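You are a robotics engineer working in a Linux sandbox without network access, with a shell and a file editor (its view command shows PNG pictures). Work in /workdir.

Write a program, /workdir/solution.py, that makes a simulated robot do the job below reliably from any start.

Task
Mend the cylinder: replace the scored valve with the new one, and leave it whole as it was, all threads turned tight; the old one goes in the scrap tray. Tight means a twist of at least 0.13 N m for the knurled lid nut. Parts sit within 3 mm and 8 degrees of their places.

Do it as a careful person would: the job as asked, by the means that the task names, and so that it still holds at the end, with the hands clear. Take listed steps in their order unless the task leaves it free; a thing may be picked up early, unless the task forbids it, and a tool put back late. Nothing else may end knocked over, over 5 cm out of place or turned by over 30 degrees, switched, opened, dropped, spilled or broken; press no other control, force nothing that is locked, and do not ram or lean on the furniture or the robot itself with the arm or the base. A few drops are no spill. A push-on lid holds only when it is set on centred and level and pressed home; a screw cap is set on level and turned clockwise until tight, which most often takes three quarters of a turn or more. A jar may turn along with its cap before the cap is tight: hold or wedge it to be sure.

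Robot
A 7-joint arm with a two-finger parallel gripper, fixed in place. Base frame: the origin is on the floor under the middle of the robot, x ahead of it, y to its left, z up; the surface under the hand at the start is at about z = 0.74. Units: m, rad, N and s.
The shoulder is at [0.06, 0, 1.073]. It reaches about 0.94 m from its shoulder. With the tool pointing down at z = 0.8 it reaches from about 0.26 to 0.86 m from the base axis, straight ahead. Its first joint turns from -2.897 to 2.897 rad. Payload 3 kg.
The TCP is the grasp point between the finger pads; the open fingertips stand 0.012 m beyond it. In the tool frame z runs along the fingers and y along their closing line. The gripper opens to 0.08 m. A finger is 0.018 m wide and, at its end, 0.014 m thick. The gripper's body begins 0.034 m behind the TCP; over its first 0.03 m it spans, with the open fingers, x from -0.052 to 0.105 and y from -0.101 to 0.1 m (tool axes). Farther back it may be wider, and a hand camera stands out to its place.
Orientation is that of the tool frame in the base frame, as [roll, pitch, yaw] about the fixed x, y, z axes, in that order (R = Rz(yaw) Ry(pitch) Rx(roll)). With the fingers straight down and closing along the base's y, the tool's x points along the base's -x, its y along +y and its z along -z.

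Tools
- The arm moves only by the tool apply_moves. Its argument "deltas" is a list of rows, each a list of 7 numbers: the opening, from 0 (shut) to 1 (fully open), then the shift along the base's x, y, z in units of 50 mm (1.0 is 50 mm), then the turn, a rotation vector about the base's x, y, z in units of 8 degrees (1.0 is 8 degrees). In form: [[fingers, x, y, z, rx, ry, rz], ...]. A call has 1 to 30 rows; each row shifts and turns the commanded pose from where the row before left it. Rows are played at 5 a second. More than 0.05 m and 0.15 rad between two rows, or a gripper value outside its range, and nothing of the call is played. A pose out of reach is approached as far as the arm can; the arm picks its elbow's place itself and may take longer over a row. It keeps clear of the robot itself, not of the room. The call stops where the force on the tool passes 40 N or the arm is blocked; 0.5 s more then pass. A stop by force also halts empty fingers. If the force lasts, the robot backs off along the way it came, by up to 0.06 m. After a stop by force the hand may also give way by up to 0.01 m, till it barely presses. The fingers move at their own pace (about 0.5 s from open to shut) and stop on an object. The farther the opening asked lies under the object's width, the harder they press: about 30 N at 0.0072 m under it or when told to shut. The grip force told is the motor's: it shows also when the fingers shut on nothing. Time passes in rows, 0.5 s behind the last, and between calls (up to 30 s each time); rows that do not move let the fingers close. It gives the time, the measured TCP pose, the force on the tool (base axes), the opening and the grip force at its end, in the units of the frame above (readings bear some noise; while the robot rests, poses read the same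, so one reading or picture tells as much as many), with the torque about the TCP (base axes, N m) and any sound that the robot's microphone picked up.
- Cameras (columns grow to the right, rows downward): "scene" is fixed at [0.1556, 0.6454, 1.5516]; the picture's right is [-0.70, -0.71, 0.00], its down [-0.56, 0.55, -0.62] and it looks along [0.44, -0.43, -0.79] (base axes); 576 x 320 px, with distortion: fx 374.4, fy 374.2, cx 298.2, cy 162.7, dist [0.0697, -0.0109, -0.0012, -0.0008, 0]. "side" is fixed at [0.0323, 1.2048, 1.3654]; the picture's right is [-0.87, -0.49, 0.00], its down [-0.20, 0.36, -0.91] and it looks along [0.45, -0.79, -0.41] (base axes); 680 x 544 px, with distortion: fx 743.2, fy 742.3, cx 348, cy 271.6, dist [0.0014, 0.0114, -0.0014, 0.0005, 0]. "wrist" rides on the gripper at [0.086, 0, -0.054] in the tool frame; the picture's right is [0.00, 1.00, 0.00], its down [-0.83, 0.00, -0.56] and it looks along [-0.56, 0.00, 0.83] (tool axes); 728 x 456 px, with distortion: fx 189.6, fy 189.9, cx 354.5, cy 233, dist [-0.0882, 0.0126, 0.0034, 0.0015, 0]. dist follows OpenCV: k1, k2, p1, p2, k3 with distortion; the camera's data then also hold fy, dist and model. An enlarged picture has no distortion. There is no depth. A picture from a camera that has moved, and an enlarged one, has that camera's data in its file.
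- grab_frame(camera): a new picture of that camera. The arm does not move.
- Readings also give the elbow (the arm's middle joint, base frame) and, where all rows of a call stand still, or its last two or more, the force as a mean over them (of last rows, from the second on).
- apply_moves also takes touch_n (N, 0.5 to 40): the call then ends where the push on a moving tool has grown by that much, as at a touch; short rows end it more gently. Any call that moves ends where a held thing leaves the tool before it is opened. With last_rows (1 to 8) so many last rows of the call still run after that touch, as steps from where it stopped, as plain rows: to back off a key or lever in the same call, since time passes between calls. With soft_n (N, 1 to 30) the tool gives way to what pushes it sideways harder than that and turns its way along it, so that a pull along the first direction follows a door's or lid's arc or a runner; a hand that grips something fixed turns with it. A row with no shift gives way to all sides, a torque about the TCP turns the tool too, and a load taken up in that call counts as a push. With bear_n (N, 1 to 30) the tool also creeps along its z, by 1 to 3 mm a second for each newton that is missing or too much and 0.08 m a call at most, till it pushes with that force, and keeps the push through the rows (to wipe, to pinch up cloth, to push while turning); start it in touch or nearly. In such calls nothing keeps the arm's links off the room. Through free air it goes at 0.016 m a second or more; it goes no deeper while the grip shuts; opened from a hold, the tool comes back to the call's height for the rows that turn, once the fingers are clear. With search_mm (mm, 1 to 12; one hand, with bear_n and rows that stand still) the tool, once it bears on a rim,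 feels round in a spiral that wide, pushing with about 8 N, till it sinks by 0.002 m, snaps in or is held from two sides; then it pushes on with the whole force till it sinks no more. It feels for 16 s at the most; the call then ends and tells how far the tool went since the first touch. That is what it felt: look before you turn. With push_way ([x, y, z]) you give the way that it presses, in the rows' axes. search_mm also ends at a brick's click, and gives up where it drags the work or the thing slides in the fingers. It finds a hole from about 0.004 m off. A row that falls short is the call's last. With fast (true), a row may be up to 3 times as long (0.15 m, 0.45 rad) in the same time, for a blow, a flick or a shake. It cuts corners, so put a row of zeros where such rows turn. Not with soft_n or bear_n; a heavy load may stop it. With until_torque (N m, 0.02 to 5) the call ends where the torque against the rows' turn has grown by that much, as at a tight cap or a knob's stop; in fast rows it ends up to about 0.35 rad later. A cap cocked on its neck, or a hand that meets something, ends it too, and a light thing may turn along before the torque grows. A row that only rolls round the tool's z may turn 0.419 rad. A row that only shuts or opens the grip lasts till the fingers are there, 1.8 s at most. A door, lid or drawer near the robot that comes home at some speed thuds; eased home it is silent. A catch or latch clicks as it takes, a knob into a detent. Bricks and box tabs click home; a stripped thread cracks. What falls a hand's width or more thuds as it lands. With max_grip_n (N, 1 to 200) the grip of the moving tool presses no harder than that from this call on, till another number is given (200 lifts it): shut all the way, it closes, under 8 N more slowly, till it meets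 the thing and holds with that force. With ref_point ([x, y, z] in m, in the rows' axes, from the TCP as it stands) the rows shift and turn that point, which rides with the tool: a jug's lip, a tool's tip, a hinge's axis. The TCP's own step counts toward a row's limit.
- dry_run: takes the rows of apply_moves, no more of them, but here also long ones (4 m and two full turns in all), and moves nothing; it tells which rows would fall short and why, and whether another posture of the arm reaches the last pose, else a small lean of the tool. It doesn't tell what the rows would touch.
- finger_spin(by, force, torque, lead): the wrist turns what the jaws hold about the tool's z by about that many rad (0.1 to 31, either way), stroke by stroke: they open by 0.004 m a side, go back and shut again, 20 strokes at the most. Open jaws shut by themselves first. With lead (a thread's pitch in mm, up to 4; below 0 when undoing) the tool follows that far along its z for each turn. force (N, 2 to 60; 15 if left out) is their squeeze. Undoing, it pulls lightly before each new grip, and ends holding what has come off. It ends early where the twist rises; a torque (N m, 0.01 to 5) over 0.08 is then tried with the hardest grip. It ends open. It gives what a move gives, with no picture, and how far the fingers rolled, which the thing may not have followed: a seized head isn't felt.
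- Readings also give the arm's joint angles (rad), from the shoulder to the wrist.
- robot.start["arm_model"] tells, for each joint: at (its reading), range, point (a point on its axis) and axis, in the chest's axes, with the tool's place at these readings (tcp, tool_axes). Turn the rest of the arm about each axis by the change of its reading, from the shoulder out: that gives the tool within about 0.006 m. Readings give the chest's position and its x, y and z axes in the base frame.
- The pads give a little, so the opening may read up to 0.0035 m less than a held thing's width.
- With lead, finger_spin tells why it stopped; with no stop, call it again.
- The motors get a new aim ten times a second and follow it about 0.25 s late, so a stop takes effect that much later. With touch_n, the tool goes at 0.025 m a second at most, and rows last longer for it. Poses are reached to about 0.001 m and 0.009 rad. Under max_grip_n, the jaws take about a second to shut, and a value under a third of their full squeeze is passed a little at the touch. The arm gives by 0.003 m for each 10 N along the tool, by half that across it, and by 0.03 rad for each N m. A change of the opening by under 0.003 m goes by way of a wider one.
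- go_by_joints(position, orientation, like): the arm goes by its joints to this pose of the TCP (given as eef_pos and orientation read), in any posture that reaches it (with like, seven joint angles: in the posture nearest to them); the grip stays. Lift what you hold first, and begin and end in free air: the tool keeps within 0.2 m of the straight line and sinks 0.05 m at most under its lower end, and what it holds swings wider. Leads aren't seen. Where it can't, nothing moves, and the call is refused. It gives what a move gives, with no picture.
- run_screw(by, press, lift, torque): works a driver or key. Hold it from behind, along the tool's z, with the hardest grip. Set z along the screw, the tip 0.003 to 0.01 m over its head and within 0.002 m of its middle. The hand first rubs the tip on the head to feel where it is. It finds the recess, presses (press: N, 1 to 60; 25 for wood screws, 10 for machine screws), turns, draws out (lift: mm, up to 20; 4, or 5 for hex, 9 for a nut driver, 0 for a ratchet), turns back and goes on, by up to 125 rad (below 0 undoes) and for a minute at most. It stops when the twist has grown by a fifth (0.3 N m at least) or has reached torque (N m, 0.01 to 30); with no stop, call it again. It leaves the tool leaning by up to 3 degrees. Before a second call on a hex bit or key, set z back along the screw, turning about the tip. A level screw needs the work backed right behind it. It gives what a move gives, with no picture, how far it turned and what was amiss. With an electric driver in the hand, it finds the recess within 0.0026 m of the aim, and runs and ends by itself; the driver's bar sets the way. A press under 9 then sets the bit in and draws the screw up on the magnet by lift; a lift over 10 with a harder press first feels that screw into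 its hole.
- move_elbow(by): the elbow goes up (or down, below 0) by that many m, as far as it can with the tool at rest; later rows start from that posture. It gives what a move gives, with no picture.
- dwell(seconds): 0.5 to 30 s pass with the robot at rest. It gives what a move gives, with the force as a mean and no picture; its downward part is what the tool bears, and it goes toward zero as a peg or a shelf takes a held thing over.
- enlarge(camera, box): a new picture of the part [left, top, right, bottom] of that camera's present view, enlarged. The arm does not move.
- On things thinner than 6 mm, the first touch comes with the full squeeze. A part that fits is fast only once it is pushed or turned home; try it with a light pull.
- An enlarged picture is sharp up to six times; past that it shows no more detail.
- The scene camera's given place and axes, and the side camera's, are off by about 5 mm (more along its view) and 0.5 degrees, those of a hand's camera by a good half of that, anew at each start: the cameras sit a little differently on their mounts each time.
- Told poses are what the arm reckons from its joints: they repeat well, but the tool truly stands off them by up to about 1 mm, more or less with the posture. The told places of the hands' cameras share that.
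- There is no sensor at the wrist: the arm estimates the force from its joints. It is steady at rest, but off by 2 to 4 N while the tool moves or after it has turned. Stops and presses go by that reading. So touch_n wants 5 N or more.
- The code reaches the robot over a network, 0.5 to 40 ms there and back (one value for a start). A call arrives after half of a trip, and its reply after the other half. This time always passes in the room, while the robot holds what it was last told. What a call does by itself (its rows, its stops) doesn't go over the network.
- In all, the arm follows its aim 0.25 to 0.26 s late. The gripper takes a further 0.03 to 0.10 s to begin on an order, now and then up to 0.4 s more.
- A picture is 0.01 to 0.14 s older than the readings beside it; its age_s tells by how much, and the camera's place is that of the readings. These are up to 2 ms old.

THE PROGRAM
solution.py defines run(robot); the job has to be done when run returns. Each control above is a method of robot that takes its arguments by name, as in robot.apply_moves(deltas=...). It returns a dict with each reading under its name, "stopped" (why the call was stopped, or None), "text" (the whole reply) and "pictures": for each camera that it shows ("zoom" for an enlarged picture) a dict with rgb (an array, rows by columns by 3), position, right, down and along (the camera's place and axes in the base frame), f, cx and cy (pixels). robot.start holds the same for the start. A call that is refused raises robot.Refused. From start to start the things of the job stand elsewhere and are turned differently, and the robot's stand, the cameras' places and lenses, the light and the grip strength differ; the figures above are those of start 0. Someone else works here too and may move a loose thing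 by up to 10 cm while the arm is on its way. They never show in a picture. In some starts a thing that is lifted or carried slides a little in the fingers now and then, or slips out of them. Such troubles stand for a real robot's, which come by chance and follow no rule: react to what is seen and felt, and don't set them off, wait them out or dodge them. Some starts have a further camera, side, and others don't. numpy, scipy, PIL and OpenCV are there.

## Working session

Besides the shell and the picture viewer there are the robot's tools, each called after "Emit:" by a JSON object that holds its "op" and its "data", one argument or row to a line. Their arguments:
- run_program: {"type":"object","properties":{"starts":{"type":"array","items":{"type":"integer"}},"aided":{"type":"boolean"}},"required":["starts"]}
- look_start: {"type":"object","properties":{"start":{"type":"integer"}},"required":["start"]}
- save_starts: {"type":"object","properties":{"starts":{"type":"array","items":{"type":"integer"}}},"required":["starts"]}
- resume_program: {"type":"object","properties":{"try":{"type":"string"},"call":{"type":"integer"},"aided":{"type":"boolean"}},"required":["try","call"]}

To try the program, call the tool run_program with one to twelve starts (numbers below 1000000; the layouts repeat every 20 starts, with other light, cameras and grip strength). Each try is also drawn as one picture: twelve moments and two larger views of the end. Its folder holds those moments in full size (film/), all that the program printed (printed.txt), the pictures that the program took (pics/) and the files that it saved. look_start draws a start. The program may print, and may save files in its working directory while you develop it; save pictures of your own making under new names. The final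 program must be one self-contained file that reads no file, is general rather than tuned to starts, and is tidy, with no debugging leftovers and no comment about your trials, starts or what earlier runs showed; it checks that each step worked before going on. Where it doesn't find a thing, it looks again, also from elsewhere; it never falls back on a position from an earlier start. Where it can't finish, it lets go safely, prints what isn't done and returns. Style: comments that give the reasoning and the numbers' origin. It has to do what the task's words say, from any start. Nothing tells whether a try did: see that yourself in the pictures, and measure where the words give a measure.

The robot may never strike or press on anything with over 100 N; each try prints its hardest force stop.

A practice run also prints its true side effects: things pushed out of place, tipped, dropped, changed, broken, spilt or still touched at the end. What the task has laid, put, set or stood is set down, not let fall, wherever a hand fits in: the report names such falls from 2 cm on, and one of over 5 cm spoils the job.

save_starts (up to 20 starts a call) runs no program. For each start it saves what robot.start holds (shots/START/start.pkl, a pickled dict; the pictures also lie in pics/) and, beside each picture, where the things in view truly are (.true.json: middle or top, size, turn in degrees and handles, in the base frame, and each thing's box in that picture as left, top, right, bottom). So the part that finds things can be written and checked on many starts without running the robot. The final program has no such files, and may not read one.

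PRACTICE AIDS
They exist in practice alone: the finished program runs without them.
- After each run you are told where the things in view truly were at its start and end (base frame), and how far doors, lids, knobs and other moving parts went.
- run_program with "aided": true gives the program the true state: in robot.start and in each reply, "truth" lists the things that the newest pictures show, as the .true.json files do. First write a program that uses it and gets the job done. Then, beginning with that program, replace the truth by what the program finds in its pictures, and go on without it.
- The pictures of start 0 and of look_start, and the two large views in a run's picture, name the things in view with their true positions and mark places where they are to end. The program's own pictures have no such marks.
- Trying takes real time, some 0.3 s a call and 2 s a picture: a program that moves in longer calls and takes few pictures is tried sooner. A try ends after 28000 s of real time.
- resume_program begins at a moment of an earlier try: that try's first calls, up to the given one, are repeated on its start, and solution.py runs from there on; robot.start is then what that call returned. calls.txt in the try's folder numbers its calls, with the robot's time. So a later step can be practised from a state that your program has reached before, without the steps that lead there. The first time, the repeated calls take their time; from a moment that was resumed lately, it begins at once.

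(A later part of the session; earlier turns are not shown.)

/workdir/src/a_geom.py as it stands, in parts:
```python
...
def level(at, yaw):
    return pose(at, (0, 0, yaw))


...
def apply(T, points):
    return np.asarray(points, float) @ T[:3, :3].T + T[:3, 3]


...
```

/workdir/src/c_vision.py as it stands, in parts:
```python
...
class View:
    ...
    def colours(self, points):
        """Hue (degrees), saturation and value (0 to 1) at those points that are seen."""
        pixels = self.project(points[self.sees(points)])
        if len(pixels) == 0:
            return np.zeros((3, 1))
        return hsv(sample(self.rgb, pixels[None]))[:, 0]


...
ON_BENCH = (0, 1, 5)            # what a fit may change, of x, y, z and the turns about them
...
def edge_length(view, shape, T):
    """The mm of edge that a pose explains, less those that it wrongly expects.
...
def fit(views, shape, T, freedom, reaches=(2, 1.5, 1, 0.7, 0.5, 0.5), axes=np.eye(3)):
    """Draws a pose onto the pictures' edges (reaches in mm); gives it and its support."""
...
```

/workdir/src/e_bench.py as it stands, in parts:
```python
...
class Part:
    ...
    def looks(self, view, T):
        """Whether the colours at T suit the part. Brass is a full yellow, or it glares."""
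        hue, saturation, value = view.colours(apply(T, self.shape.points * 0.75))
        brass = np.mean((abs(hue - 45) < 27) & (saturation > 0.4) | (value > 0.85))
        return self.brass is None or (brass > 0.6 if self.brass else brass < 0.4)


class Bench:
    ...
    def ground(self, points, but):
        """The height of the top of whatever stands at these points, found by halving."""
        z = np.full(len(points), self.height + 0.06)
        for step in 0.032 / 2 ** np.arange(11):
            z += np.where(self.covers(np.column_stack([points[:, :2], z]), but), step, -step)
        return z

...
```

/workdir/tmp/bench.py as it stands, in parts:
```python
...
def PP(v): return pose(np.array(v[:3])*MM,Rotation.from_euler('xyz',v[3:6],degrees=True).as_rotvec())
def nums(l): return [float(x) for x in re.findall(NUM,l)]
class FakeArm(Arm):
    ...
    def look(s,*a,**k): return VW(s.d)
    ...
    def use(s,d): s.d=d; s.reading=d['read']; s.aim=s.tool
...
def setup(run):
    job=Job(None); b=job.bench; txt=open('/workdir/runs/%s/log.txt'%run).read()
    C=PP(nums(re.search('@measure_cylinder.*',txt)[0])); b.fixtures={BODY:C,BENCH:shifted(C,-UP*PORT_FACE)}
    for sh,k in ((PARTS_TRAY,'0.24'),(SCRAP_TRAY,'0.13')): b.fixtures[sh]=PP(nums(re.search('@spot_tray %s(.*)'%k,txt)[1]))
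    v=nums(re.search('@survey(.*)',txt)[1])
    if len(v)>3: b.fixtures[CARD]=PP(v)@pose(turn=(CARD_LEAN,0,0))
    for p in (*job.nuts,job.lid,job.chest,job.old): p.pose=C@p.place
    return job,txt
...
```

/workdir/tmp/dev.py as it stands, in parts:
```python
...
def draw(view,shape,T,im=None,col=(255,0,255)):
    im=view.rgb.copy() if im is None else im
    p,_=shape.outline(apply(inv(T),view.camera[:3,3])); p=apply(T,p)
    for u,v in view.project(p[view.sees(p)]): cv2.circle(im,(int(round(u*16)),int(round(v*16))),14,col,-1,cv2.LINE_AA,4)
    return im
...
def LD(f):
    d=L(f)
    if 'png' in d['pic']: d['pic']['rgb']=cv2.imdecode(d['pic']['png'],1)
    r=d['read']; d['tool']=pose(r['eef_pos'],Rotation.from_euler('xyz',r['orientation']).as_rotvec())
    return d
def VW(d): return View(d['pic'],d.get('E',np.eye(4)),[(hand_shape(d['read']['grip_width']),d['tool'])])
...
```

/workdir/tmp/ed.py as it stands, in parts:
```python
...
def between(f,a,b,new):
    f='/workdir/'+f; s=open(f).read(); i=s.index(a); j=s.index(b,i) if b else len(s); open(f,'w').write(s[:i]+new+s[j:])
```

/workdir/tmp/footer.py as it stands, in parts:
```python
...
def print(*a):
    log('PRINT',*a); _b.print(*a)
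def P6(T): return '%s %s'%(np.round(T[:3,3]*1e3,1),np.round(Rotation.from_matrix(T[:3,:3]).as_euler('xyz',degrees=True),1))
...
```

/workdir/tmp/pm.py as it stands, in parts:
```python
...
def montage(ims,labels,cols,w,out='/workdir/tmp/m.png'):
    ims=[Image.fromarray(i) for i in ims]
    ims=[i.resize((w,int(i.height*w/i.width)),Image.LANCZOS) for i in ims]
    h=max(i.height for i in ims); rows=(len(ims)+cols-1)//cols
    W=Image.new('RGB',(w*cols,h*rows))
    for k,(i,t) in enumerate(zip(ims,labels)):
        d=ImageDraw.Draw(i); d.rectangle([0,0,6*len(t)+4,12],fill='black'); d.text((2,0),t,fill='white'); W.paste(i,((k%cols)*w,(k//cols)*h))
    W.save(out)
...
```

```bash
cd /workdir && cat tmp/footer.py tmp/dev.py tmp/bench.py tmp/lg.py tmp/ed.py tmp/build.sh tmp/drop1.py; ls runs | tail -15; nproc
```

```text
# ======== development logging only
import pickle as _pk, builtins as _b, traceback as _tb, sys as _sys
import warnings; warnings.filterwarnings('ignore',message='Gimbal')
_LOG=open('log.txt','w')
def log(*a):
    with np.printoptions(precision=2,suppress=True,linewidth=250): _b.print(*a,file=_LOG,flush=True)
def print(*a):
    log('PRINT',*a); _b.print(*a)
def P6(T): return '%s %s'%(np.round(T[:3,3]*1e3,1),np.round(Rotation.from_matrix(T[:3,:3]).as_euler('xyz',degrees=True),1))
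np.set_printoptions(suppress=True)
CAP=1700
class _Cap(BaseException): pass
class _Proxy:
    def __init__(s,r): s._r=r; s.start=r.start; s.Refused=r.Refused; s.n=0; s.seen=set(); s.last=r.start; s.truth=r.start.get('truth',[])
    def __getattr__(s,name):
        def f(**kw):
            if s.last['t']>CAP: raise _Cap()
            r=getattr(s._r,name)(**kw); s.n+=1
            st='>'.join(x.name for x in _tb.extract_stack()[:-1] if x.filename.endswith('solution.py') and x.name not in('run','play','<lambda>','w','handle','<genexpr>'))
            if 'eef_pos' in r:
                s.last=r
                skip=('t:','eef_pos','orientation','wrist_force','ft_torque','grip_width','grasp_force','joint','elbow','chest','mean force')
                ex=[l[:110] for l in r['text'].split('\n') if not l.startswith(skip)]
                o={k:v for k,v in kw.items() if k not in('deltas','seconds')}
                log('#%d'%s.n,st,o or '','t',r['t'],np.array(r['eef_pos'])*1e3,r['orientation'],'F',r['wrist_force'],'Tz',r['ft_torque'][2],'w',r['grip_width'],r['grasp_force'],'q7',r['joint angles'][6],ex or '')
            elif name=='dry_run': log('#%d'%s.n,st,r['text'][:150])
            if r.get('pictures'):
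                pic=dict(list(r['pictures'].values())[0]); pic['png']=cv2.imencode('.png',pic.pop('rgb'))[1]
                _pk.dump(dict(tag=st,pic=pic,truth=r.get('truth'),read={k:v for k,v in s.last.items() if k not in('pictures','truth')},E=getattr(getattr(_Proxy,'arm',None),'mount_error',np.eye(4)) if kw.get('camera')=='wrist' else np.eye(4)),open('v%03d.pkl'%s.n,'wb'))
                log('#%d'%s.n,'PIC',st)
            if 'truth' in r:
                s.truth=r['truth']; now=set()
                for t in r['truth']:
                    if 'centre' in t and 'yaw' in t:
                        k=(t['name'],*t['centre'],t['yaw'],t['tilt']); now.add(k)
                        if k not in s.seen: log('      TRUE',*k)
                s.seen=now
            return r
        return f
_run=run
_init=Arm.__init__
def _i(self,robot): _Proxy.arm=self; _init(self,robot)
Arm.__init__=_i
def run(robot):
    try: _run(_Proxy(robot))
    except _Cap: print('CAP')

_ENV=globals()
def _trace(cls,name,show):
    f=getattr(cls,name)
    def w(self,*a,**k):
        loc={}
        def prof(frame,ev,arg):
            if ev=='call' and frame.f_code is f.__code__: loc['f']=frame; _sys.setprofile(None)
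        _sys.setprofile(prof)
        ret=None
        try: ret=f(self,*a,**k); return ret
        finally:
            _sys.setprofile(None)
            try: log('@'+name,*eval('['+show+']',{**_ENV,'ret':ret,**dict(loc['f'].f_locals)}))
            except Exception as e: log('@'+name,'?',repr(e))
    setattr(cls,name,w)
_trace(Bench,'measure_cylinder','P6(C),P6(arm.mount_error),share,felt,[round(float(support(v,WHOLE,C)),2) for v in views]')
_trace(Bench,'sight_cylinder','P6(T),round(share,2)')
_trace(Bench,'spot_tray','shape.size[0],P6(T),round(share,2),seen')
_trace(Bench,'survey','foot is not None and P6(foot),(self.room>.07).sum()')
_trace(Bench,'recognise','part.name,np.round(near[:3,3]*1e3),ret[0] and (round(float(ret[0]),2),round(float(best)),P6(ret[1]))')
_trace(Hand,'choose_grasp','part.name,round(_,2),P6(hand@FINGERS_DOWN),opening')
_trace(Hand,'check_hold','part.name,round(share,2),P6(self.hold@FINGERS_DOWN)')
_trace(Hand,'seat','part.name,offset,P6(inv(bench.cylinder@part.place)@part.pose)')
_trace(Hand,'inspect','part.name,round(share,2),P6(off)')
_trace(Hand,'resists','felt')
import glob,pickle,sys,time,json
sys.path.insert(0,'/workdir/tmp')
from pm import montage
for f in sorted(glob.glob('/workdir/src/[a-c]*.py')): exec(compile(open(f).read(),f,'exec'))
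np.set_printoptions(precision=2,suppress=True,linewidth=200)
L=lambda f: pickle.load(open(f,'rb'))
def tr(d,name): return [t for t in d['truth'] if t['name']==name and 'centre' in t]
def TT(t): return level(t['centre'],np.radians(t['yaw']))
def draw(view,shape,T,im=None,col=(255,0,255)):
    im=view.rgb.copy() if im is None else im
    p,_=shape.outline(apply(inv(T),view.camera[:3,3])); p=apply(T,p)
    for u,v in view.project(p[view.sees(p)]): cv2.circle(im,(int(round(u*16)),int(round(v*16))),14,col,-1,cv2.LINE_AA,4)
    return im
def PV(f):
    j=json.load(open(f+'.json')); j['rgb']=cv2.imread(f+'.png')[:,:,::-1].copy(); return View(j)
exec(compile(open('/workdir/src/d_arm.py').read(),'d_arm','exec'))
def LD(f):
    d=L(f)
    if 'png' in d['pic']: d['pic']['rgb']=cv2.imdecode(d['pic']['png'],1)
    r=d['read']; d['tool']=pose(r['eef_pos'],Rotation.from_euler('xyz',r['orientation']).as_rotvec())
    return d
def VW(d): return View(d['pic'],d.get('E',np.eye(4)),[(hand_shape(d['read']['grip_width']),d['tool'])])
def P6(T): return '%s %s'%(np.round(T[:3,3]*1e3,1),np.round(Rotation.from_matrix(T[:3,:3]).as_euler('xyz',degrees=True),1))
def MV(run,ns,cols=2,w=728): montage([LD('/workdir/runs/%s/v%03d.pkl'%(run,n))['pic']['rgb'] for n in ns],[str(n) for n in ns],cols,w)
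exec(open('/workdir/tmp/dev.py').read())
for f in ('e_bench','f_job'): exec(compile(open('/workdir/src/%s.py'%f).read(),f,'exec'))
import re,warnings; warnings.filterwarnings('ignore')
NUM=r'-?\d+\.?\d*(?:e-?\d+)?'
def PP(v): return pose(np.array(v[:3])*MM,Rotation.from_euler('xyz',v[3:6],degrees=True).as_rotvec())
def nums(l): return [float(x) for x in re.findall(NUM,l)]
class FakeArm(Arm):
    def __init__(s,r): s.mount=pose((0.086,0,-0.054))
    def look(s,*a,**k): return VW(s.d)
    def reaches(s,stops): return True
    def use(s,d): s.d=d; s.reading=d['read']; s.aim=s.tool
Arm=FakeArm
def setup(run):
    job=Job(None); b=job.bench; txt=open('/workdir/runs/%s/log.txt'%run).read()
    C=PP(nums(re.search('@measure_cylinder.*',txt)[0])); b.fixtures={BODY:C,BENCH:shifted(C,-UP*PORT_FACE)}
    for sh,k in ((PARTS_TRAY,'0.24'),(SCRAP_TRAY,'0.13')): b.fixtures[sh]=PP(nums(re.search('@spot_tray %s(.*)'%k,txt)[1]))
    v=nums(re.search('@survey(.*)',txt)[1])
    if len(v)>3: b.fixtures[CARD]=PP(v)@pose(turn=(CARD_LEAN,0,0))
    for p in (*job.nuts,job.lid,job.chest,job.old): p.pose=C@p.place
    return job,txt
TN={'nut':'knurled lid nut','new valve':'new valve','lid':'valve chest lid','chest':'green valve chest','scored valve':'scored valve'}
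def bench_run(run):
    job,txt=setup(run); out=[]; seen=set()
    for m in re.finditer(r'#(\d+) PIC (\S*)\n(?:.*TRUE.*\n)*@recognise ([a-z ]+) (\[.*?\])',txt):
        n,name,pt=int(m[1]),m[3],np.array(nums(m[4]))*MM; far='find' in m[2]
        key=(name,far,*np.round(pt/0.004)); 
        if key in seen: continue
        seen.add(key)
        d=LD('/workdir/runs/%s/v%03d.pkl'%(run,n)); job.arm.use(d); v=VW(d); part=job.nuts[0] if name=='nut' else job.new
        nuts=tr(d,TN['nut']); on=[t for t in nuts if norm(TT(t)[:3,3]-(job.bench.cylinder@job.nuts[1].place)[:3,3])<.006]
        job.nuts[1].pose=job.bench.cylinder@job.nuts[1].place if on or len(nuts)<2 else None
        job.new.pose=job.nuts[0].pose=None
        o=tr(d,'new valve') if name=='nut' else [t for t in nuts if t not in on]
        if o: (job.new if name=='nut' else job.nuts[0]).pose=TT(o[0])
        ts=[t for t in tr(d,TN[name]) if t not in on]; r=0.02 if far else 0.012
        dist=lambda t: abs(v.on_plane(v.project(pt),t['centre'][2])-t['centre']).max()
        t=min(ts,key=dist,default=None); exp=t is not None and dist(t)<r and abs(t['centre'][2]-pt[2])<0.03
        t0=time.time(); share,T=job.bench.recognise(part,pose(pt),r); dt=time.time()-t0
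        if T is None: res='MISS' if exp else 'none'
        elif t is None or norm(T[:3,3]-t['centre'])>0.015: res='FALSE'
        elif abs(np.degrees(lean_of(T))-t['tilt'])>8 or norm(T[:3,3]-t['centre'])>0.005 or (t['tilt']==90 and name!='nut' and abs(t['centre'][2]-.7515)<.001 and (abs(T[2,0])>.7)!=(t['centre'][2]>.7515)): res='WRONG'
        else: res='ok'
        out.append((res,run,n,name,far,round(float(share),2),T is not None and P6(T),t and (t['centre'],t['yaw'],t['tilt']),T is not None and round(float(edge_length(job.bench.look(at=part),part.shape,T))),round(dt,1)))
    return out
if __name__=='__main__' and len(sys.argv)>1:
    from multiprocessing import Pool; from collections import Counter
    cv2.setNumThreads(1)
    R=sum(Pool(2).map(bench_run,[f.split('/')[-1] for f in sorted(glob.glob('/workdir/runs/'+sys.argv[1]))]),[])
    print(Counter((r[0],r[3],r[4]) for r in R)); print('time',np.percentile([r[-1] for r in R],[50,90,100]))
    for far in (0,1):
        for nm in ('nut','new valve'): print(nm,far,np.percentile([r[5] for r in R if r[0]=='ok' and r[4]==far and r[3]==nm],[0,10,50]),np.percentile([r[-2] for r in R if r[0]=='ok' and r[4]==far and r[3]==nm],[0,10,50]))
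    for r in R:
        if r[0].isupper(): print(*r)
import sys,re
# usage: lg.py run pattern before after [nth] [filter]
run,pat,b,a=sys.argv[1:5]; nth=int(sys.argv[5]) if len(sys.argv)>5 else 0
flt=sys.argv[6] if len(sys.argv)>6 else '^@|PRINT|TRUE (knurled|new|valve chest lid|green|scored)|stopped'
Ls=[];pic=''
for l in open('/workdir/runs/%s/log.txt'%run):
    if ' PIC ' in l: pic=l.split()[0]
    if re.search(flt,l):
        l=l.rstrip()
        if l.startswith(('@rec','@check','@insp','@sight')): l=pic+l
        l=re.sub(r"\{'by[^}]*\}|\{'touch_n': |the force on the tool changed.*|\(the readings.*|; the commanded.*|'stops so far[^']*',?",'',l)
        l=re.sub(r'\s+',' ',l).replace('[ ','[').replace(' ]',']').replace("'",'').replace('knurled lid ','').replace('recognise','rec').replace(',','')
        Ls.append(l[:210])
idx=[i for i,l in enumerate(Ls) if re.search(pat,l)]
i=idx[nth]; print('==',run); print('\n'.join(Ls[max(0,i-int(b)):i+int(a)+1]))
def sub(f,a,b):
    f='/workdir/'+f; s=open(f).read(); assert s.count(a)==1,(f,a,s.count(a)); open(f,'w').write(s.replace(a,b))
def between(f,a,b,new):
    f='/workdir/'+f; s=open(f).read(); i=s.index(a); j=s.index(b,i) if b else len(s); open(f,'w').write(s[:i]+new+s[j:])
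#!/bin/sh
cd /workdir; cat src/*.py "$@" > solution.py; python -m py_compile solution.py; python -m pyflakes solution.py 2>/dev/null | head; wc -l solution.py

def _twist_tests(job,nut):
    arm,hand=job.arm,job.hand
    hand.straddle(nut); T0=arm.aim
    def tz(n=3): 
        v=[]
        for _ in range(n): v.append(arm.robot.dwell(seconds=0.5)['ft_torque'][2])
        return v
    def roll(a,n,**k):
        A=arm.aim; ok=arm.play([A@pose(turn=(0,0,a*(i+1)/n)) for i in range(n)],**k); return ok,round(float(norm(turn_between(A,arm.tool))),2),arm.reading['ft_torque'][2]
    for closed in (0,1,0,1):
        roll(0.15,2); arm.grip(0 if closed else 0.031); a=tz(); b=roll(0.4,8); c=tz(); arm.grip(0.031); d=tz(); log('@T1',closed,a,b,c,d); arm.move(T0)
    for closed in (0,1,0,1,0,1):
        roll(0.15,2); arm.grip(0 if closed else 0.031); b=roll(0.6,12,until_torque=0.15); arm.grip(0.031); log('@T2',closed,b); arm.move(T0)
    for force in (12,60):
        arm.settle(T0); arm.spin(by=-1,force=60); log('@T3',force,arm.spin(by=5,force=force,lead=1,torque=0.2),arm.reading['text'].split('fingers rolled')[1][:24].replace('\n',' '))
    arm.move(shifted(arm.aim,UP*HOVER))
def _dropper(job,put,rng):
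    st={'n':0}; arm,hand,bench=job.arm,job.hand,job.bench
    def f(part):
        if st['n']==0:
            st['n']=1
            C=bench.cylinder; at=apply(C,(rng.uniform(-.07,.07),rng.uniform(0.02,.15),0.07))
            T=hand_pose(at,yaw_of(C)+rng.uniform(-1,1),rng.uniform(-.2,.2))
            hand.travel(shifted(T,UP*0.01)); v=np.r_[rng.normal(size=2),0]; v*=0.02/norm(v)
            arm.opening=arm.width+0.006; arm.play([shifted(T,v),shifted(T,2*v)]); arm.grip(0)
            log('@DROP',part.name,np.round(apply(inv(C),at)*1e3))
            raise Setback('DROP')
        put(part)
    return f
def _run(robot):
    rng=np.random.default_rng(int(abs(robot.start['pictures']['wrist']['f'])*1000))
    job=Job(robot); job.look_round()
    _twist_tests(job,job.nuts[1])
    parts=[job.nuts[0],job.new]
    for k in range(8):
        if not parts: break
        part=parts[k%len(parts)]
        try: job.hand.handle(part,_dropper(job,job.hand.park,rng)); print('OK')
        except Failed as e:
            print('FAILED',e); parts.remove(part); job.stand_clear()
CAP=900
def print(*a):
    log('PRINT',*a)
012_start6
012_start8
012_start9
013_start0
013_start1
013_start10
013_start11
013_start13
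013_start18
013_start19
013_start2
013_start3
013_start4
013_start6
013_start9
2
```

```bash
cd /workdir && ls runs/013_start11 | head; ls runs/013_start11/* | head -30; head -c 5000 runs/013_start11/printed.txt
```

```text
calls.txt
film
film.png
log.txt
pics
printed.txt
solution.py
v002.pkl
v004.pkl
v008.pkl
runs/013_start11/calls.txt
runs/013_start11/film.png
runs/013_start11/log.txt
runs/013_start11/printed.txt
runs/013_start11/solution.py
runs/013_start11/v002.pkl
runs/013_start11/v004.pkl
runs/013_start11/v008.pkl
runs/013_start11/v011.pkl
runs/013_start11/v014.pkl
runs/013_start11/v017.pkl
runs/013_start11/v020.pkl
runs/013_start11/v023.pkl
runs/013_start11/v031.pkl
runs/013_start11/v035.pkl
runs/013_start11/v037.pkl
runs/013_start11/v039.pkl
runs/013_start11/v045.pkl
runs/013_start11/v054.pkl
runs/013_start11/v063.pkl
runs/013_start11/v069.pkl
runs/013_start11/v080.pkl
runs/013_start11/v089.pkl
runs/013_start11/v095.pkl
runs/013_start11/v101.pkl
runs/013_start11/v110.pkl
runs/013_start11/v116.pkl
runs/013_start11/v126.pkl
runs/013_start11/v135.pkl
runs/013_start11/v141.pkl
The new valve: it is no longer where it was.
The new valve: it is no longer where it was.
The new valve: it is no longer where it was.
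The new valve: it is no longer where it was.
The new valve: it is no longer where it was.
The new valve: it is no longer where it was.
The new valve: it is no longer where it was.
The new valve: it is no longer where it was.
The new valve: it is no longer where it was.
The new valve: it is no longer where it was.
The new valve: it is no longer where it was.
The new valve: it is no longer where it was.
Stopped, as the new valve could not be put where it belongs. Not done: fit the new valve; fit the chest; fit the lid; screw a nut on tight; screw a nut on tight; check the scrap tray.
```

```bash
cd /workdir && python tmp/lg.py 013_start11 'no longer' 6 16
```

```text
== 013_start11
 TRUE scored valve 0.684 0.152 0.752 -90.0 2
 TRUE scored valve 0.684 0.152 0.751 -90.0 0
#165@rec scored valve [683. 154. 751.] (0.98 174 [683.4 152.9 751.9] [0. 0. 90.5])
@spot_tray 0.13 [683.1 151.5 744.4] [0. 0. 79.7] 0.63 [40.87 0.65 0.72]
@choose_grasp new valve 0.93 [693.3 577.1 761.] [0. -30. 55.1] 0.034
#174@rec new valve [693. 577. 752.] 0
PRINT The new valve: it is no longer where it was.
#179@rec new valve [693. 577. 752.] 0
#185@rec new valve [693. 576. 751.] (0.86 179 [692.7 577.1 751.9] [0. 0. 55.9])
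@choose_grasp new valve 1.17 [692.7 577.1 764.] [-0. -30. 55.9] 0.034
#192@rec new valve [693. 577. 752.] 0
PRINT The new valve: it is no longer where it was.
#197@rec new valve [693. 577. 752.] 0
#203@rec new valve [693. 576. 751.] (0.87 176 [693. 577.7 751.9] [0. 0. 55.9])
@choose_grasp new valve 1.2 [689.4 572.3 761.] [0. -30. 55.9] 0.034
#210@rec new valve [693. 578. 752.] 0
PRINT The new valve: it is no longer where it was.
#215@rec new valve [693. 578. 752.] 0
#221@rec new valve [693. 575. 751.] (0.85 171 [692.9 577.2 751.9] [0. 0. 56.1])
@choose_grasp new valve 1.2 [689.3 571.8 761.] [0. -30. 56.1] 0.034
#228@rec new valve [693. 577. 752.] 0
PRINT The new valve: it is no longer where it was.
#233@rec new valve [693. 577. 752.] 0
```

```bash
cd /workdir && cat > tmp/t.py <<'E'
exec(open('tmp/bench.py').read().split("if __name__")[0])
run='013_start11'; job,txt=setup(run); ims=[]
for n in (174,179,185,210):
    d=LD('runs/%s/v%03d.pkl'%(run,n)); job.arm.use(d); v=job.bench.look(at=job.new)
    T=level((.6927,.5771,.7519),np.radians(55.9))
    T2,s=fit([v],job.new.shape,T,ON_BENCH)
    print(n,s,P6(T2),job.new.looks(v,T2),edge_length(v,job.new.shape,T2),np.percentile(v.colours(apply(T2,job.new.shape.points*.75)),[10,50,90],axis=1).T)
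    ims.append(draw(v,job.new.shape,T2))
montage(ims,list('abcd'),2,728)
E
python tmp/t.py
```

```text
174 0.9577067035155449 [692.9 577.  751.9] [ 0.   0.  56.5] False 151.8085227439674 [[35.   47.16 88.44]
 [ 0.3   0.49  0.61]
 [ 0.22  0.53  0.63]]
179 0.9507600608622696 [692.9 577.1 751.9] [ 0.   0.  56.5] False 148.56196469411907 [[35.05 45.   90.  ]
 [ 0.3   0.49  0.63]
 [ 0.23  0.5   0.6 ]]
185 0.8458840171471917 [692.7 577.2 751.9] [ 0.   0.  55.8] True 178.7646986388165 [[32.53 35.45 86.25]
 [ 0.2   0.74  0.84]
 [ 0.32  0.45  0.71]]
210 0.9468848814454897 [693.1 577.1 751.9] [ 0.   0.  56.6] False 150.90565048058681 [[35.06 48.07 91.43]
 [ 0.31  0.47  0.6 ]
 [ 0.22  0.5   0.62]]
```

View /workdir/tmp/m.png

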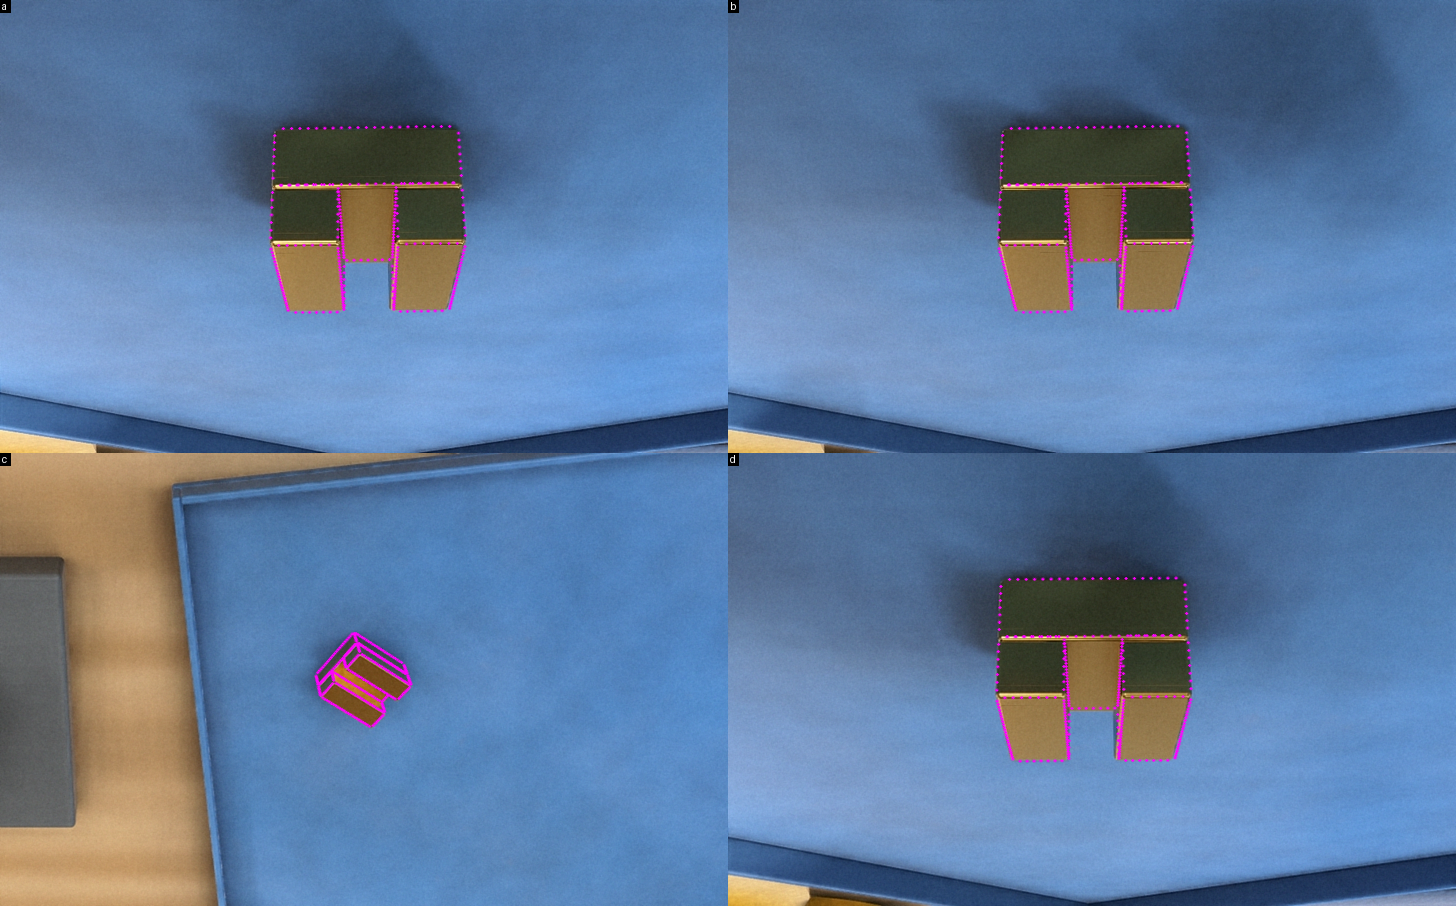

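```bash
cd /workdir && cat > tmp/t.py <<'E'
exec(open('tmp/bench.py').read().split("if __name__")[0])
R={}
for f in sorted(glob.glob('runs/01[23]_*')):
    run=f.split('/')[-1]; job,txt=setup(run)
    P={'nut':job.nuts[0],'new valve':job.new,'scored valve':job.old}
    for m in re.finditer(r'#(\d+) PIC (\S*)\n(?:.*TRUE.*\n)*@recognise ([a-z ]+) \[.*?\] \((.*)',txt):
        if m[3] not in P: continue
        d=LD('runs/%s/v%03d.pkl'%(run,int(m[1]))); v=VW(d); T=PP(nums(m[4])[2:]); part=P[m[3]]
        h,s,val=v.colours(apply(T,part.shape.points*.75))
        R.setdefault(m[3],[]).append((np.mean((abs(h-45)<27)&(s>.4)|(val>.85)),np.mean((abs(h-65)<47)&(s>.3)|(val>.85)),np.mean((abs(h-65)<47)&(s>.3)),np.mean((abs(h-65)<47)&(s>.35)|(val>.85))))
for k,v in R.items(): print(k,len(v)); print(np.percentile(v,[0,1,5,50,95,99,100],axis=0).T)
E
python tmp/t.py
```

```text
new valve 53
[[0.66 0.68 0.7  0.97 1.   1.   1.  ]
 [0.7  0.72 0.75 0.98 1.   1.   1.  ]
 [0.27 0.28 0.6  0.85 1.   1.   1.  ]
 [0.67 0.69 0.71 0.97 1.   1.   1.  ]]
nut 96
[[0.84 0.89 0.89 0.99 1.   1.   1.  ]
 [0.95 0.96 0.96 1.   1.   1.   1.  ]
 [0.4  0.43 0.45 0.65 0.97 1.   1.  ]
 [0.9  0.92 0.95 0.99 1.   1.   1.  ]]
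scored valve 33
[[0.05 0.06 0.08 0.29 0.38 0.39 0.39]
 [0.09 0.1  0.12 0.38 0.82 0.86 0.87]
 [0.05 0.05 0.08 0.35 0.77 0.81 0.82]
 [0.07 0.08 0.1  0.34 0.51 0.65 0.69]]
```

```bash
cd /workdir && grep -c '@recognise scored valve.*\] 0$' runs/013_*/log.txt; cat > tmp/t.py <<'E'
exec(open('tmp/bench.py').read().split("if __name__")[0])
R={}; ims=[]
for f in sorted(glob.glob('runs/01[23]_*')):
    run=f.split('/')[-1]; job,txt=setup(run)
    P={'nut':job.nuts[0],'new valve':job.new,'scored valve':job.old}
    for m in re.finditer(r'#(\d+) PIC (\S*)\n(?:.*TRUE.*\n)*@recognise ([a-z ]+) (\[.*?\]) (.*)',txt):
        if m[3] not in P: continue
        part=P[m[3]]
        if m[5]=='0':
            if run!='013_start11' or m[3]!='new valve' or int(m[1])>215 or 'find' in m[2]: continue
            T=level((.6927,.5771,.7519),np.radians(55.9))
        else: T=PP(nums(m[5])[2:])
        d=LD('runs/%s/v%03d.pkl'%(run,int(m[1]))); v=VW(d)
        p=apply(T,part.shape.points); top=p[p[:,2]>p[:,2].max()-0.003]; top=top.mean(0)+0.75*(top-top.mean(0))
        h,s,val=v.colours(top)
        R.setdefault(m[3],[]).append((np.mean((abs(h-45)<27)&(s>.4)|(val>.85)),np.mean((abs(h-45)<27)&(s>.45)|(val>.85)),np.median(h),np.median(s),np.median(val)))
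        if m[3]=='scored valve' and len(ims)<18: ims.append(v.rgb[60:400,160:560])
for k,v in R.items(): print(k,len(v)); print(np.percentile(v,[0,1,5,50,95,99,100],axis=0).T)
montage(ims,['']*18,6,240)
E
python tmp/t.py
```

```text
runs/013_start0/log.txt:0
runs/013_start1/log.txt:0
runs/013_start10/log.txt:0
runs/013_start11/log.txt:0
runs/013_start13/log.txt:0
runs/013_start18/log.txt:10
runs/013_start19/log.txt:0
runs/013_start2/log.txt:0
runs/013_start3/log.txt:0
runs/013_start4/log.txt:0
runs/013_start6/log.txt:0
runs/013_start9/log.txt:0Traceback (most recent call last):
  File "/workdir/tmp/t.py", line 12, in <module>
    else: T=PP(nums(m[5])[2:])
            ~~^^^^^^^^^^^^^^^^
  File "<string>", line 5, in PP
  File "scipy/spatial/transform/_rotation.pyx", line 1428, in scipy.spatial.transform._rotation.Rotation.from_euler
  File "scipy/spatial/transform/_rotation.pyx", line 541, in scipy.spatial.transform._rotation._format_angles
ValueError: Expected `angles` to be at most 2-dimensional with width equal to number of axes specified, got (0,) for shape
```

View /workdir/tmp/m.png

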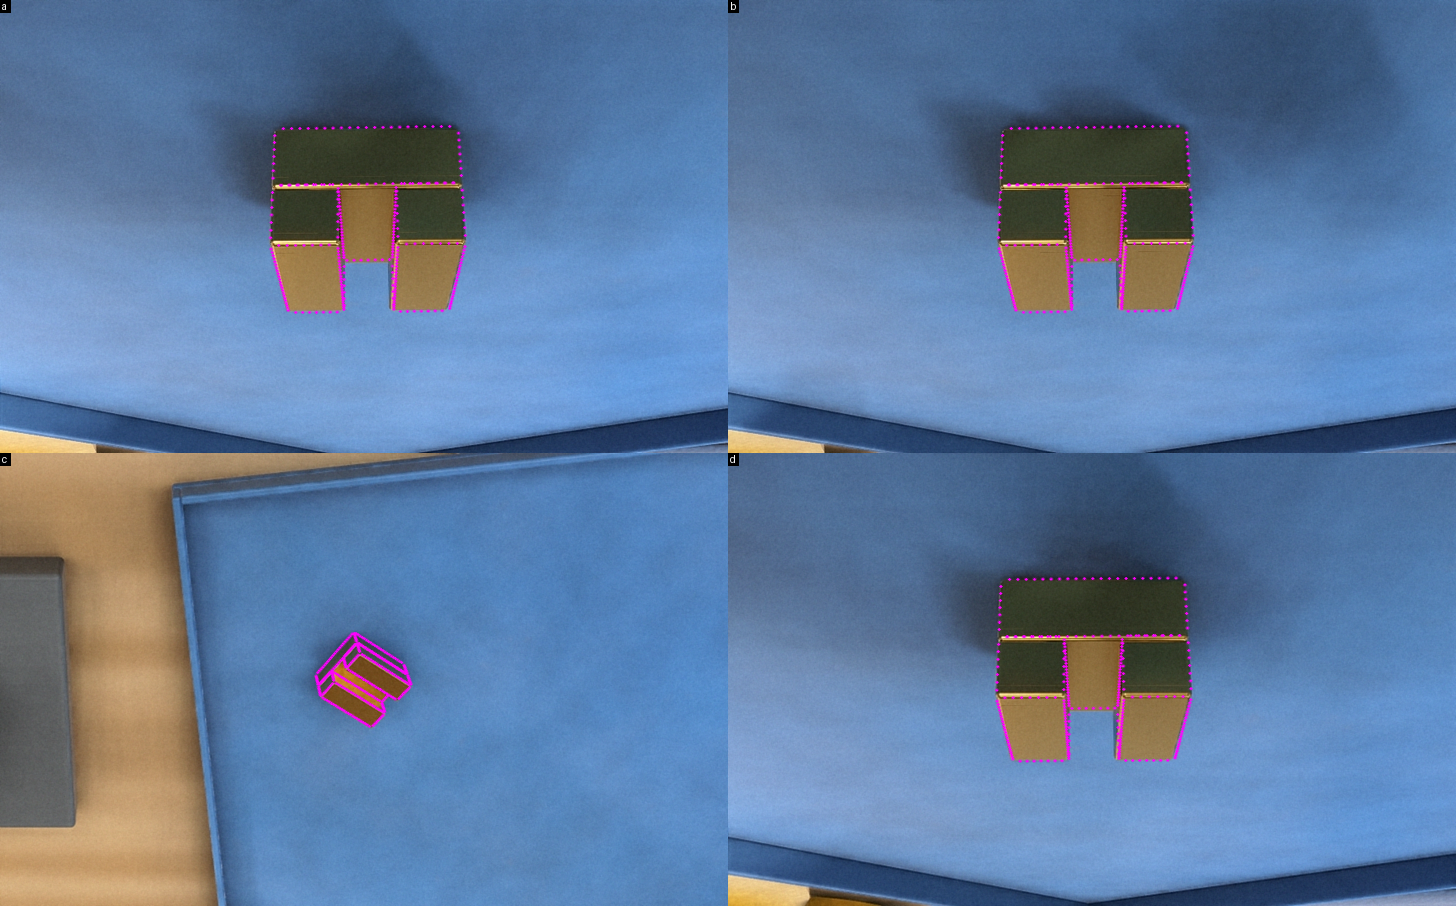

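```bash
cd /workdir && python tmp/lg.py 013_start18 'rec scored.*\] 0$' 2 14 | cut -c1-120; sed -i "s/if m\[5\]=='0':/if not m[5].startswith('('):/" tmp/t.py; python tmp/t.py
```

```text
== 013_start18
#476@inspect nut 0.55 [-0.3 -0.3 0.6] [-0.1 -0.2 0.]
@spot_tray 0.13 [469.6 517.1 744.3] [0. 0. 145.7] 0.58 [40.34 0.66 0.67]
#483@rec scored valve [472. 517. 752.] 0
#489@rec scored valve [473. 516. 751.] 0
#491@rec scored valve [291. 631. 835.] 0
#493@rec scored valve [302. 595. 804.] 0
#495@rec scored valve [456. 554. 751.] 0
#497@rec scored valve [260. 938. 747.] 0
#499@rec scored valve [507. 518. 751.] 0
#501@rec scored valve [434. 580. 760.] 0
#503@rec scored valve [541. 522. 751.] 0
#505@rec scored valve [296. 617. 835.] 0
#511@rec scored valve [475. 515. 751.] (0.79 67 [472.3 517.4 751.8] [180. 0. 134.9])
PRINT The new valve is in both nuts are tight and the old valve is in the scrap tray.
new valve 59
[[ 0.65  0.65  0.66  0.99  1.    1.    1.  ]
 [ 0.61  0.62  0.65  0.98  1.    1.    1.  ]
 [30.21 30.72 32.51 35.68 51.63 69.31 82.17]
 [ 0.01  0.04  0.28  0.68  0.77  0.82  0.86]
 [ 0.26  0.3   0.34  0.5   1.    1.    1.  ]]
nut 96
[[ 0.81  0.81  0.88  1.    1.    1.    1.  ]
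 [ 0.75  0.79  0.87  1.    1.    1.    1.  ]
 [ 0.    0.   35.53 41.32 80.09 87.11 91.82]
 [ 0.    0.    0.04  0.42  0.65  0.75  0.75]
 [ 0.4   0.41  0.59  0.95  1.    1.    1.  ]]
scored valve 33
[[  0.02   0.06   0.17   0.32   0.44   0.45   0.46]
 [  0.     0.05   0.15   0.3    0.42   0.43   0.44]
 [ 24.    24.32  25.43  30.    48.    90.6  105.  ]
 [  0.07   0.08   0.09   0.23   0.33   0.35   0.36]
 [  0.15   0.15   0.15   0.21   0.31   0.4    0.45]]
```

View /workdir/tmp/m.png

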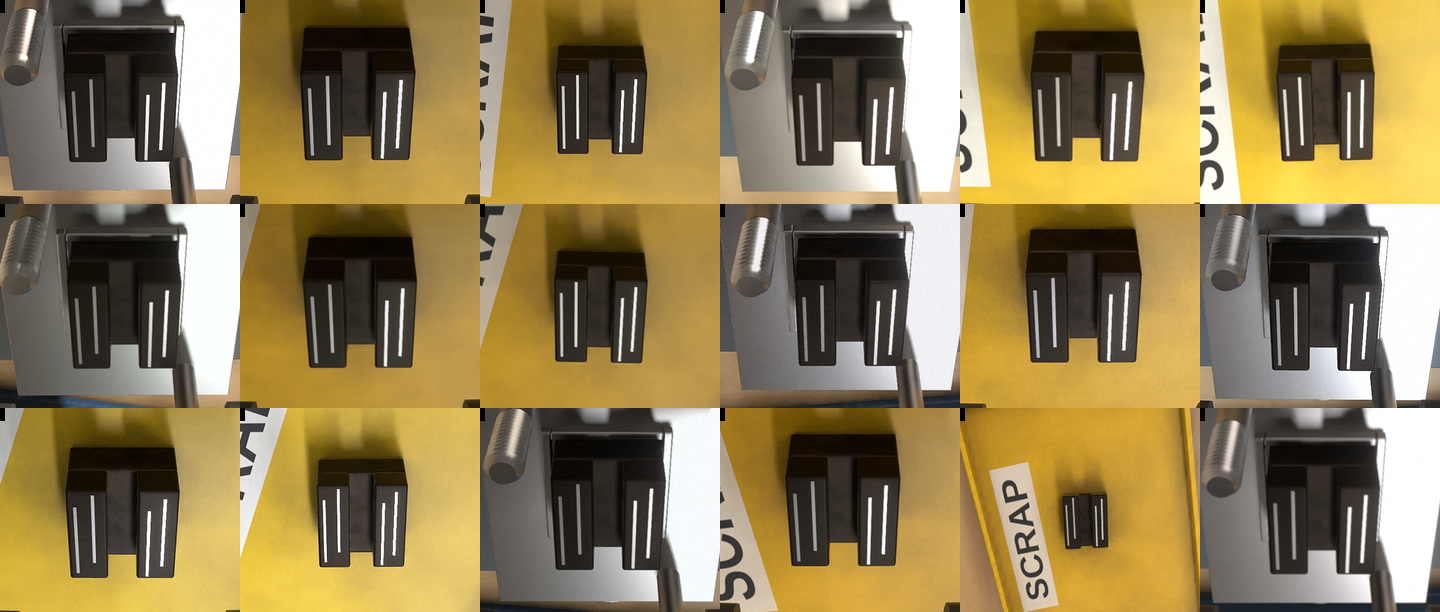

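```bash
cd /workdir && cat > tmp/t.py <<'E'
exec(open('tmp/bench.py').read().split("if __name__")[0])
R={}; ims=[]
for f in sorted(glob.glob('runs/01[123]_*')):
    run=f.split('/')[-1]; job,txt=setup(run)
    P={'nut':job.nuts[0],'new valve':job.new,'scored valve':job.old}
    for m in re.finditer(r'#(\d+) PIC (\S*)\n(?:.*TRUE.*\n)*@recognise ([a-z ]+) (\[.*?\]) (.*)',txt):
        if m[3] not in P: continue
        part=P[m[3]]
        if run=='013_start18' and int(m[1]) in(483,489,511): T=level((.4723,.5174,.7518),np.radians(134.9))
        elif not m[5].startswith('('):
            if run!='013_start11' or m[3]!='new valve' or int(m[1])>215 or 'find' in m[2]: continue
            T=level((.6927,.5771,.7519),np.radians(55.9))
        else: T=PP(nums(m[5])[-6:])
        d=LD('runs/%s/v%03d.pkl'%(run,int(m[1]))); v=VW(d)
        p=apply(T,part.shape.points); top=p[p[:,2]>p[:,2].max()-0.003]; top=top.mean(0)+0.75*(top-top.mean(0))
        o=[]
        for pts in (top,apply(T,part.shape.points*.75)):
            h,s,val=v.colours(pts)
            o+=[np.mean((abs(h-45)<27)&(s*val>.15)|(val>.85)),np.mean((abs(h-60)<42)&(s*val>.1)|(val>.85)),np.mean((abs(h-45)<27)&(s>.4)&(val>.25)|(val>.85))]
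        R.setdefault(m[3],[]).append(o)
for k,v in R.items(): print(k,len(v)); print(np.percentile(v,[0,1,5,50,95,99,100],axis=0).T)
E
python tmp/t.py
```

```text
new valve 59
[[0.65 0.66 0.68 0.99 1.   1.   1.  ]
 [0.66 0.67 0.69 0.99 1.   1.   1.  ]
 [0.65 0.65 0.65 0.98 1.   1.   1.  ]
 [0.47 0.47 0.5  0.95 1.   1.   1.  ]
 [0.48 0.49 0.51 0.95 1.   1.   1.  ]
 [0.46 0.46 0.51 0.84 1.   1.   1.  ]]
nut 96
[[0.74 0.75 0.78 1.   1.   1.   1.  ]
 [0.77 0.79 0.84 1.   1.   1.   1.  ]
 [0.63 0.67 0.74 0.94 1.   1.   1.  ]
 [0.8  0.81 0.88 0.99 1.   1.   1.  ]
 [0.9  0.93 0.95 1.   1.   1.   1.  ]
 [0.7  0.7  0.79 0.96 1.   1.   1.  ]]
scored valve 35
[[0.   0.   0.06 0.26 0.31 0.32 0.32]
 [0.   0.   0.06 0.27 0.32 0.33 0.33]
 [0.   0.   0.06 0.26 0.31 0.32 0.32]
 [0.   0.   0.01 0.07 0.19 0.25 0.28]
 [0.   0.   0.01 0.08 0.31 0.33 0.34]
 [0.   0.   0.01 0.06 0.1  0.16 0.2 ]]
```

```bash
cd /workdir && cat > tmp/t.py <<'E'
exec(open('tmp/ed.py').read())
between('src/e_bench.py','    def looks(','\n\nclass Bench','''    def looks(self, view, T):
        """Whether the colours at T suit the part. Brass is a full yellow, or it glares.

        Only the top counts, as the sides mirror the ground. It is over 0.65 brass-like on
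        brass parts; on the scored valve, black with bright scores, under 0.35.
        """
        points = apply(T, self.shape.points)
        top = points[points[:, 2] > points[:, 2].max() - 0.003]
        hue, saturation, value = view.colours(0.75 * top + 0.25 * top.mean(0))
        brass = np.mean((abs(hue - 45) < 27) & (saturation * value > 0.15) | (value > 0.85))
        return self.brass is None or self.brass == (brass > 0.5)
''')
E
python tmp/t.py; for s in 6 9; do python tmp/lg.py 013_start$s '@inspect lid' 0 32 0 '^@(sight_cyl|seat|insp|resists)|PRINT|TRUE (knurled|steam|cyl|valve chest lid)' | cut -c1-130; done; grep TRUE runs/013_start6/log.txt | awk '{print $2,$3,$4}' | sort | uniq -c | sort -rn | head -20
```

```text
== 013_start6
#371@inspect lid 0.85 [-0.5 0.1 0.6] [0.8 -0.4 0.9]
 TRUE nut 0.496 -0.155 0.747 -135.0 0
 TRUE nut 0.496 -0.155 0.767 -135.0 0
 TRUE nut 0.496 -0.155 0.766 -135.0 0
 TRUE nut 0.495 -0.155 0.865 -135.0 0
 TRUE nut 0.59 -0.285 0.868 -134.0 1
#394@sight_cylinder [600.4 -254.9 802.5] [0. 0. 46.2] 0.77
 TRUE nut 0.59 -0.285 0.849 -134.0 1
 TRUE nut 0.591 -0.285 0.847 -133.0 1
 TRUE nut 0.59 -0.286 0.847 -133.0 1
 TRUE nut 0.591 -0.286 0.847 -134.0 1
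 TRUE nut 0.591 -0.286 0.847 -133.0 1
 TRUE nut 0.59 -0.286 0.848 -133.0 1
 TRUE nut 0.591 -0.285 0.847 -133.0 1
 TRUE nut 0.591 -0.286 0.848 -133.0 1
 TRUE nut 0.591 -0.285 0.848 -133.0 1
 TRUE nut 0.59 -0.285 0.847 -134.0 1
 TRUE nut 0.591 -0.285 0.838 -134.0 0
@seat nut (0 0) [-0.2 0. 4.1] [-0.2 -0.3 -0.4]
 TRUE nut 0.591 -0.285 0.835 -162.0 0
 TRUE nut 0.591 -0.285 0.834 -156.0 0
 TRUE nut 0.591 -0.285 0.834 -157.0 0
@resists 1
 TRUE nut 0.591 -0.285 0.834 -159.0 0
@resists 4
#470@inspect nut 0.83 [0.2 -0.5 0.1] [0.7 0.4 0.]
 TRUE nut 0.543 -0.109 0.747 -135.0 0
 TRUE nut 0.543 -0.109 0.766 -135.0 0
 TRUE nut 0.543 -0.109 0.865 -135.0 0
 TRUE nut 0.61 -0.224 0.869 -133.0 1
#492@sight_cylinder [600. -255.2 802.5] [0. 0. 44.6] 0.8
 TRUE nut 0.61 -0.224 0.848 -135.0 1
 TRUE nut 0.61 -0.223 0.848 -135.0 1
== 013_start9
#318@inspect lid 0.93 [-0.3 0.1 0.] [0.1 -0.1 1.1]
 TRUE nut 0.511 0.3 0.747 -87.0 0
 TRUE nut 0.512 0.3 0.767 -87.0 0
 TRUE nut 0.511 0.3 0.865 -87.0 0
 TRUE nut 0.669 0.265 0.868 -85.0 0
#341@sight_cylinder [651.2 295.8 801.1] [0. 0. 91.8] 0.68
 TRUE nut 0.669 0.265 0.847 -85.0 0
 TRUE nut 0.669 0.265 0.848 -85.0 0
 TRUE nut 0.669 0.266 0.847 -85.0 0
 TRUE nut 0.668 0.266 0.847 -85.0 0
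 TRUE nut 0.669 0.265 0.847 -85.0 1
 TRUE nut 0.668 0.266 0.847 -85.0 0
 TRUE nut 0.669 0.266 0.847 -85.0 0
 TRUE nut 0.669 0.265 0.847 -85.0 0
 TRUE nut 0.669 0.267 0.846 -85.0 0
 TRUE nut 0.668 0.266 0.848 -85.0 0
 TRUE nut 0.669 0.265 0.846 -85.0 0
 TRUE nut 0.668 0.266 0.838 -84.0 0
@seat nut (0 0) [-0.6 0.3 4.8] [-0.2 0.1 0.1]
 TRUE nut 0.668 0.265 0.835 -92.0 0
 TRUE nut 0.668 0.265 0.834 -107.0 0
@resists 3
#394@inspect nut 0.83 [0.3 -0.3 0.3] [1.3 0. -0.]
 TRUE nut 0.465 0.253 0.747 -92.0 0
 TRUE nut 0.465 0.252 0.766 -92.0 0
 TRUE nut 0.465 0.253 0.766 -92.0 0
 TRUE nut 0.464 0.252 0.865 -92.0 0
 TRUE nut 0.636 0.322 0.868 -90.0 0
#417@sight_cylinder [660.6 294.7 801.1] [0. 0. 90.1] 0.33
 TRUE nut 0.636 0.323 0.849 -90.0 0
 TRUE nut 0.636 0.323 0.848 -90.0 0
 TRUE nut 0.638 0.322 0.847 -90.0 0
 TRUE nut 0.636 0.323 0.847 -90.0 0
    326 knurled lid nut
     25 green valve chest
     24 valve chest lid
     16 valve chest leaflet
     15 new valve 0.6
     12 lagged steam cylinder
      6 new valve 0.601
      5 scored valve 0.449
      5 new valve 0.471
      4 scored valve 0.6
      4 new valve 0.68
      3 shallow blue tray
      3 new valve 0.599
      2 scored valve 0.448
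      1 scrap tray 0.453
      1 scored valve 0.601
      1 scored valve 0.414
      1 new valve 0.679
      1 new valve 0.472
      1 new valve 0.47
```

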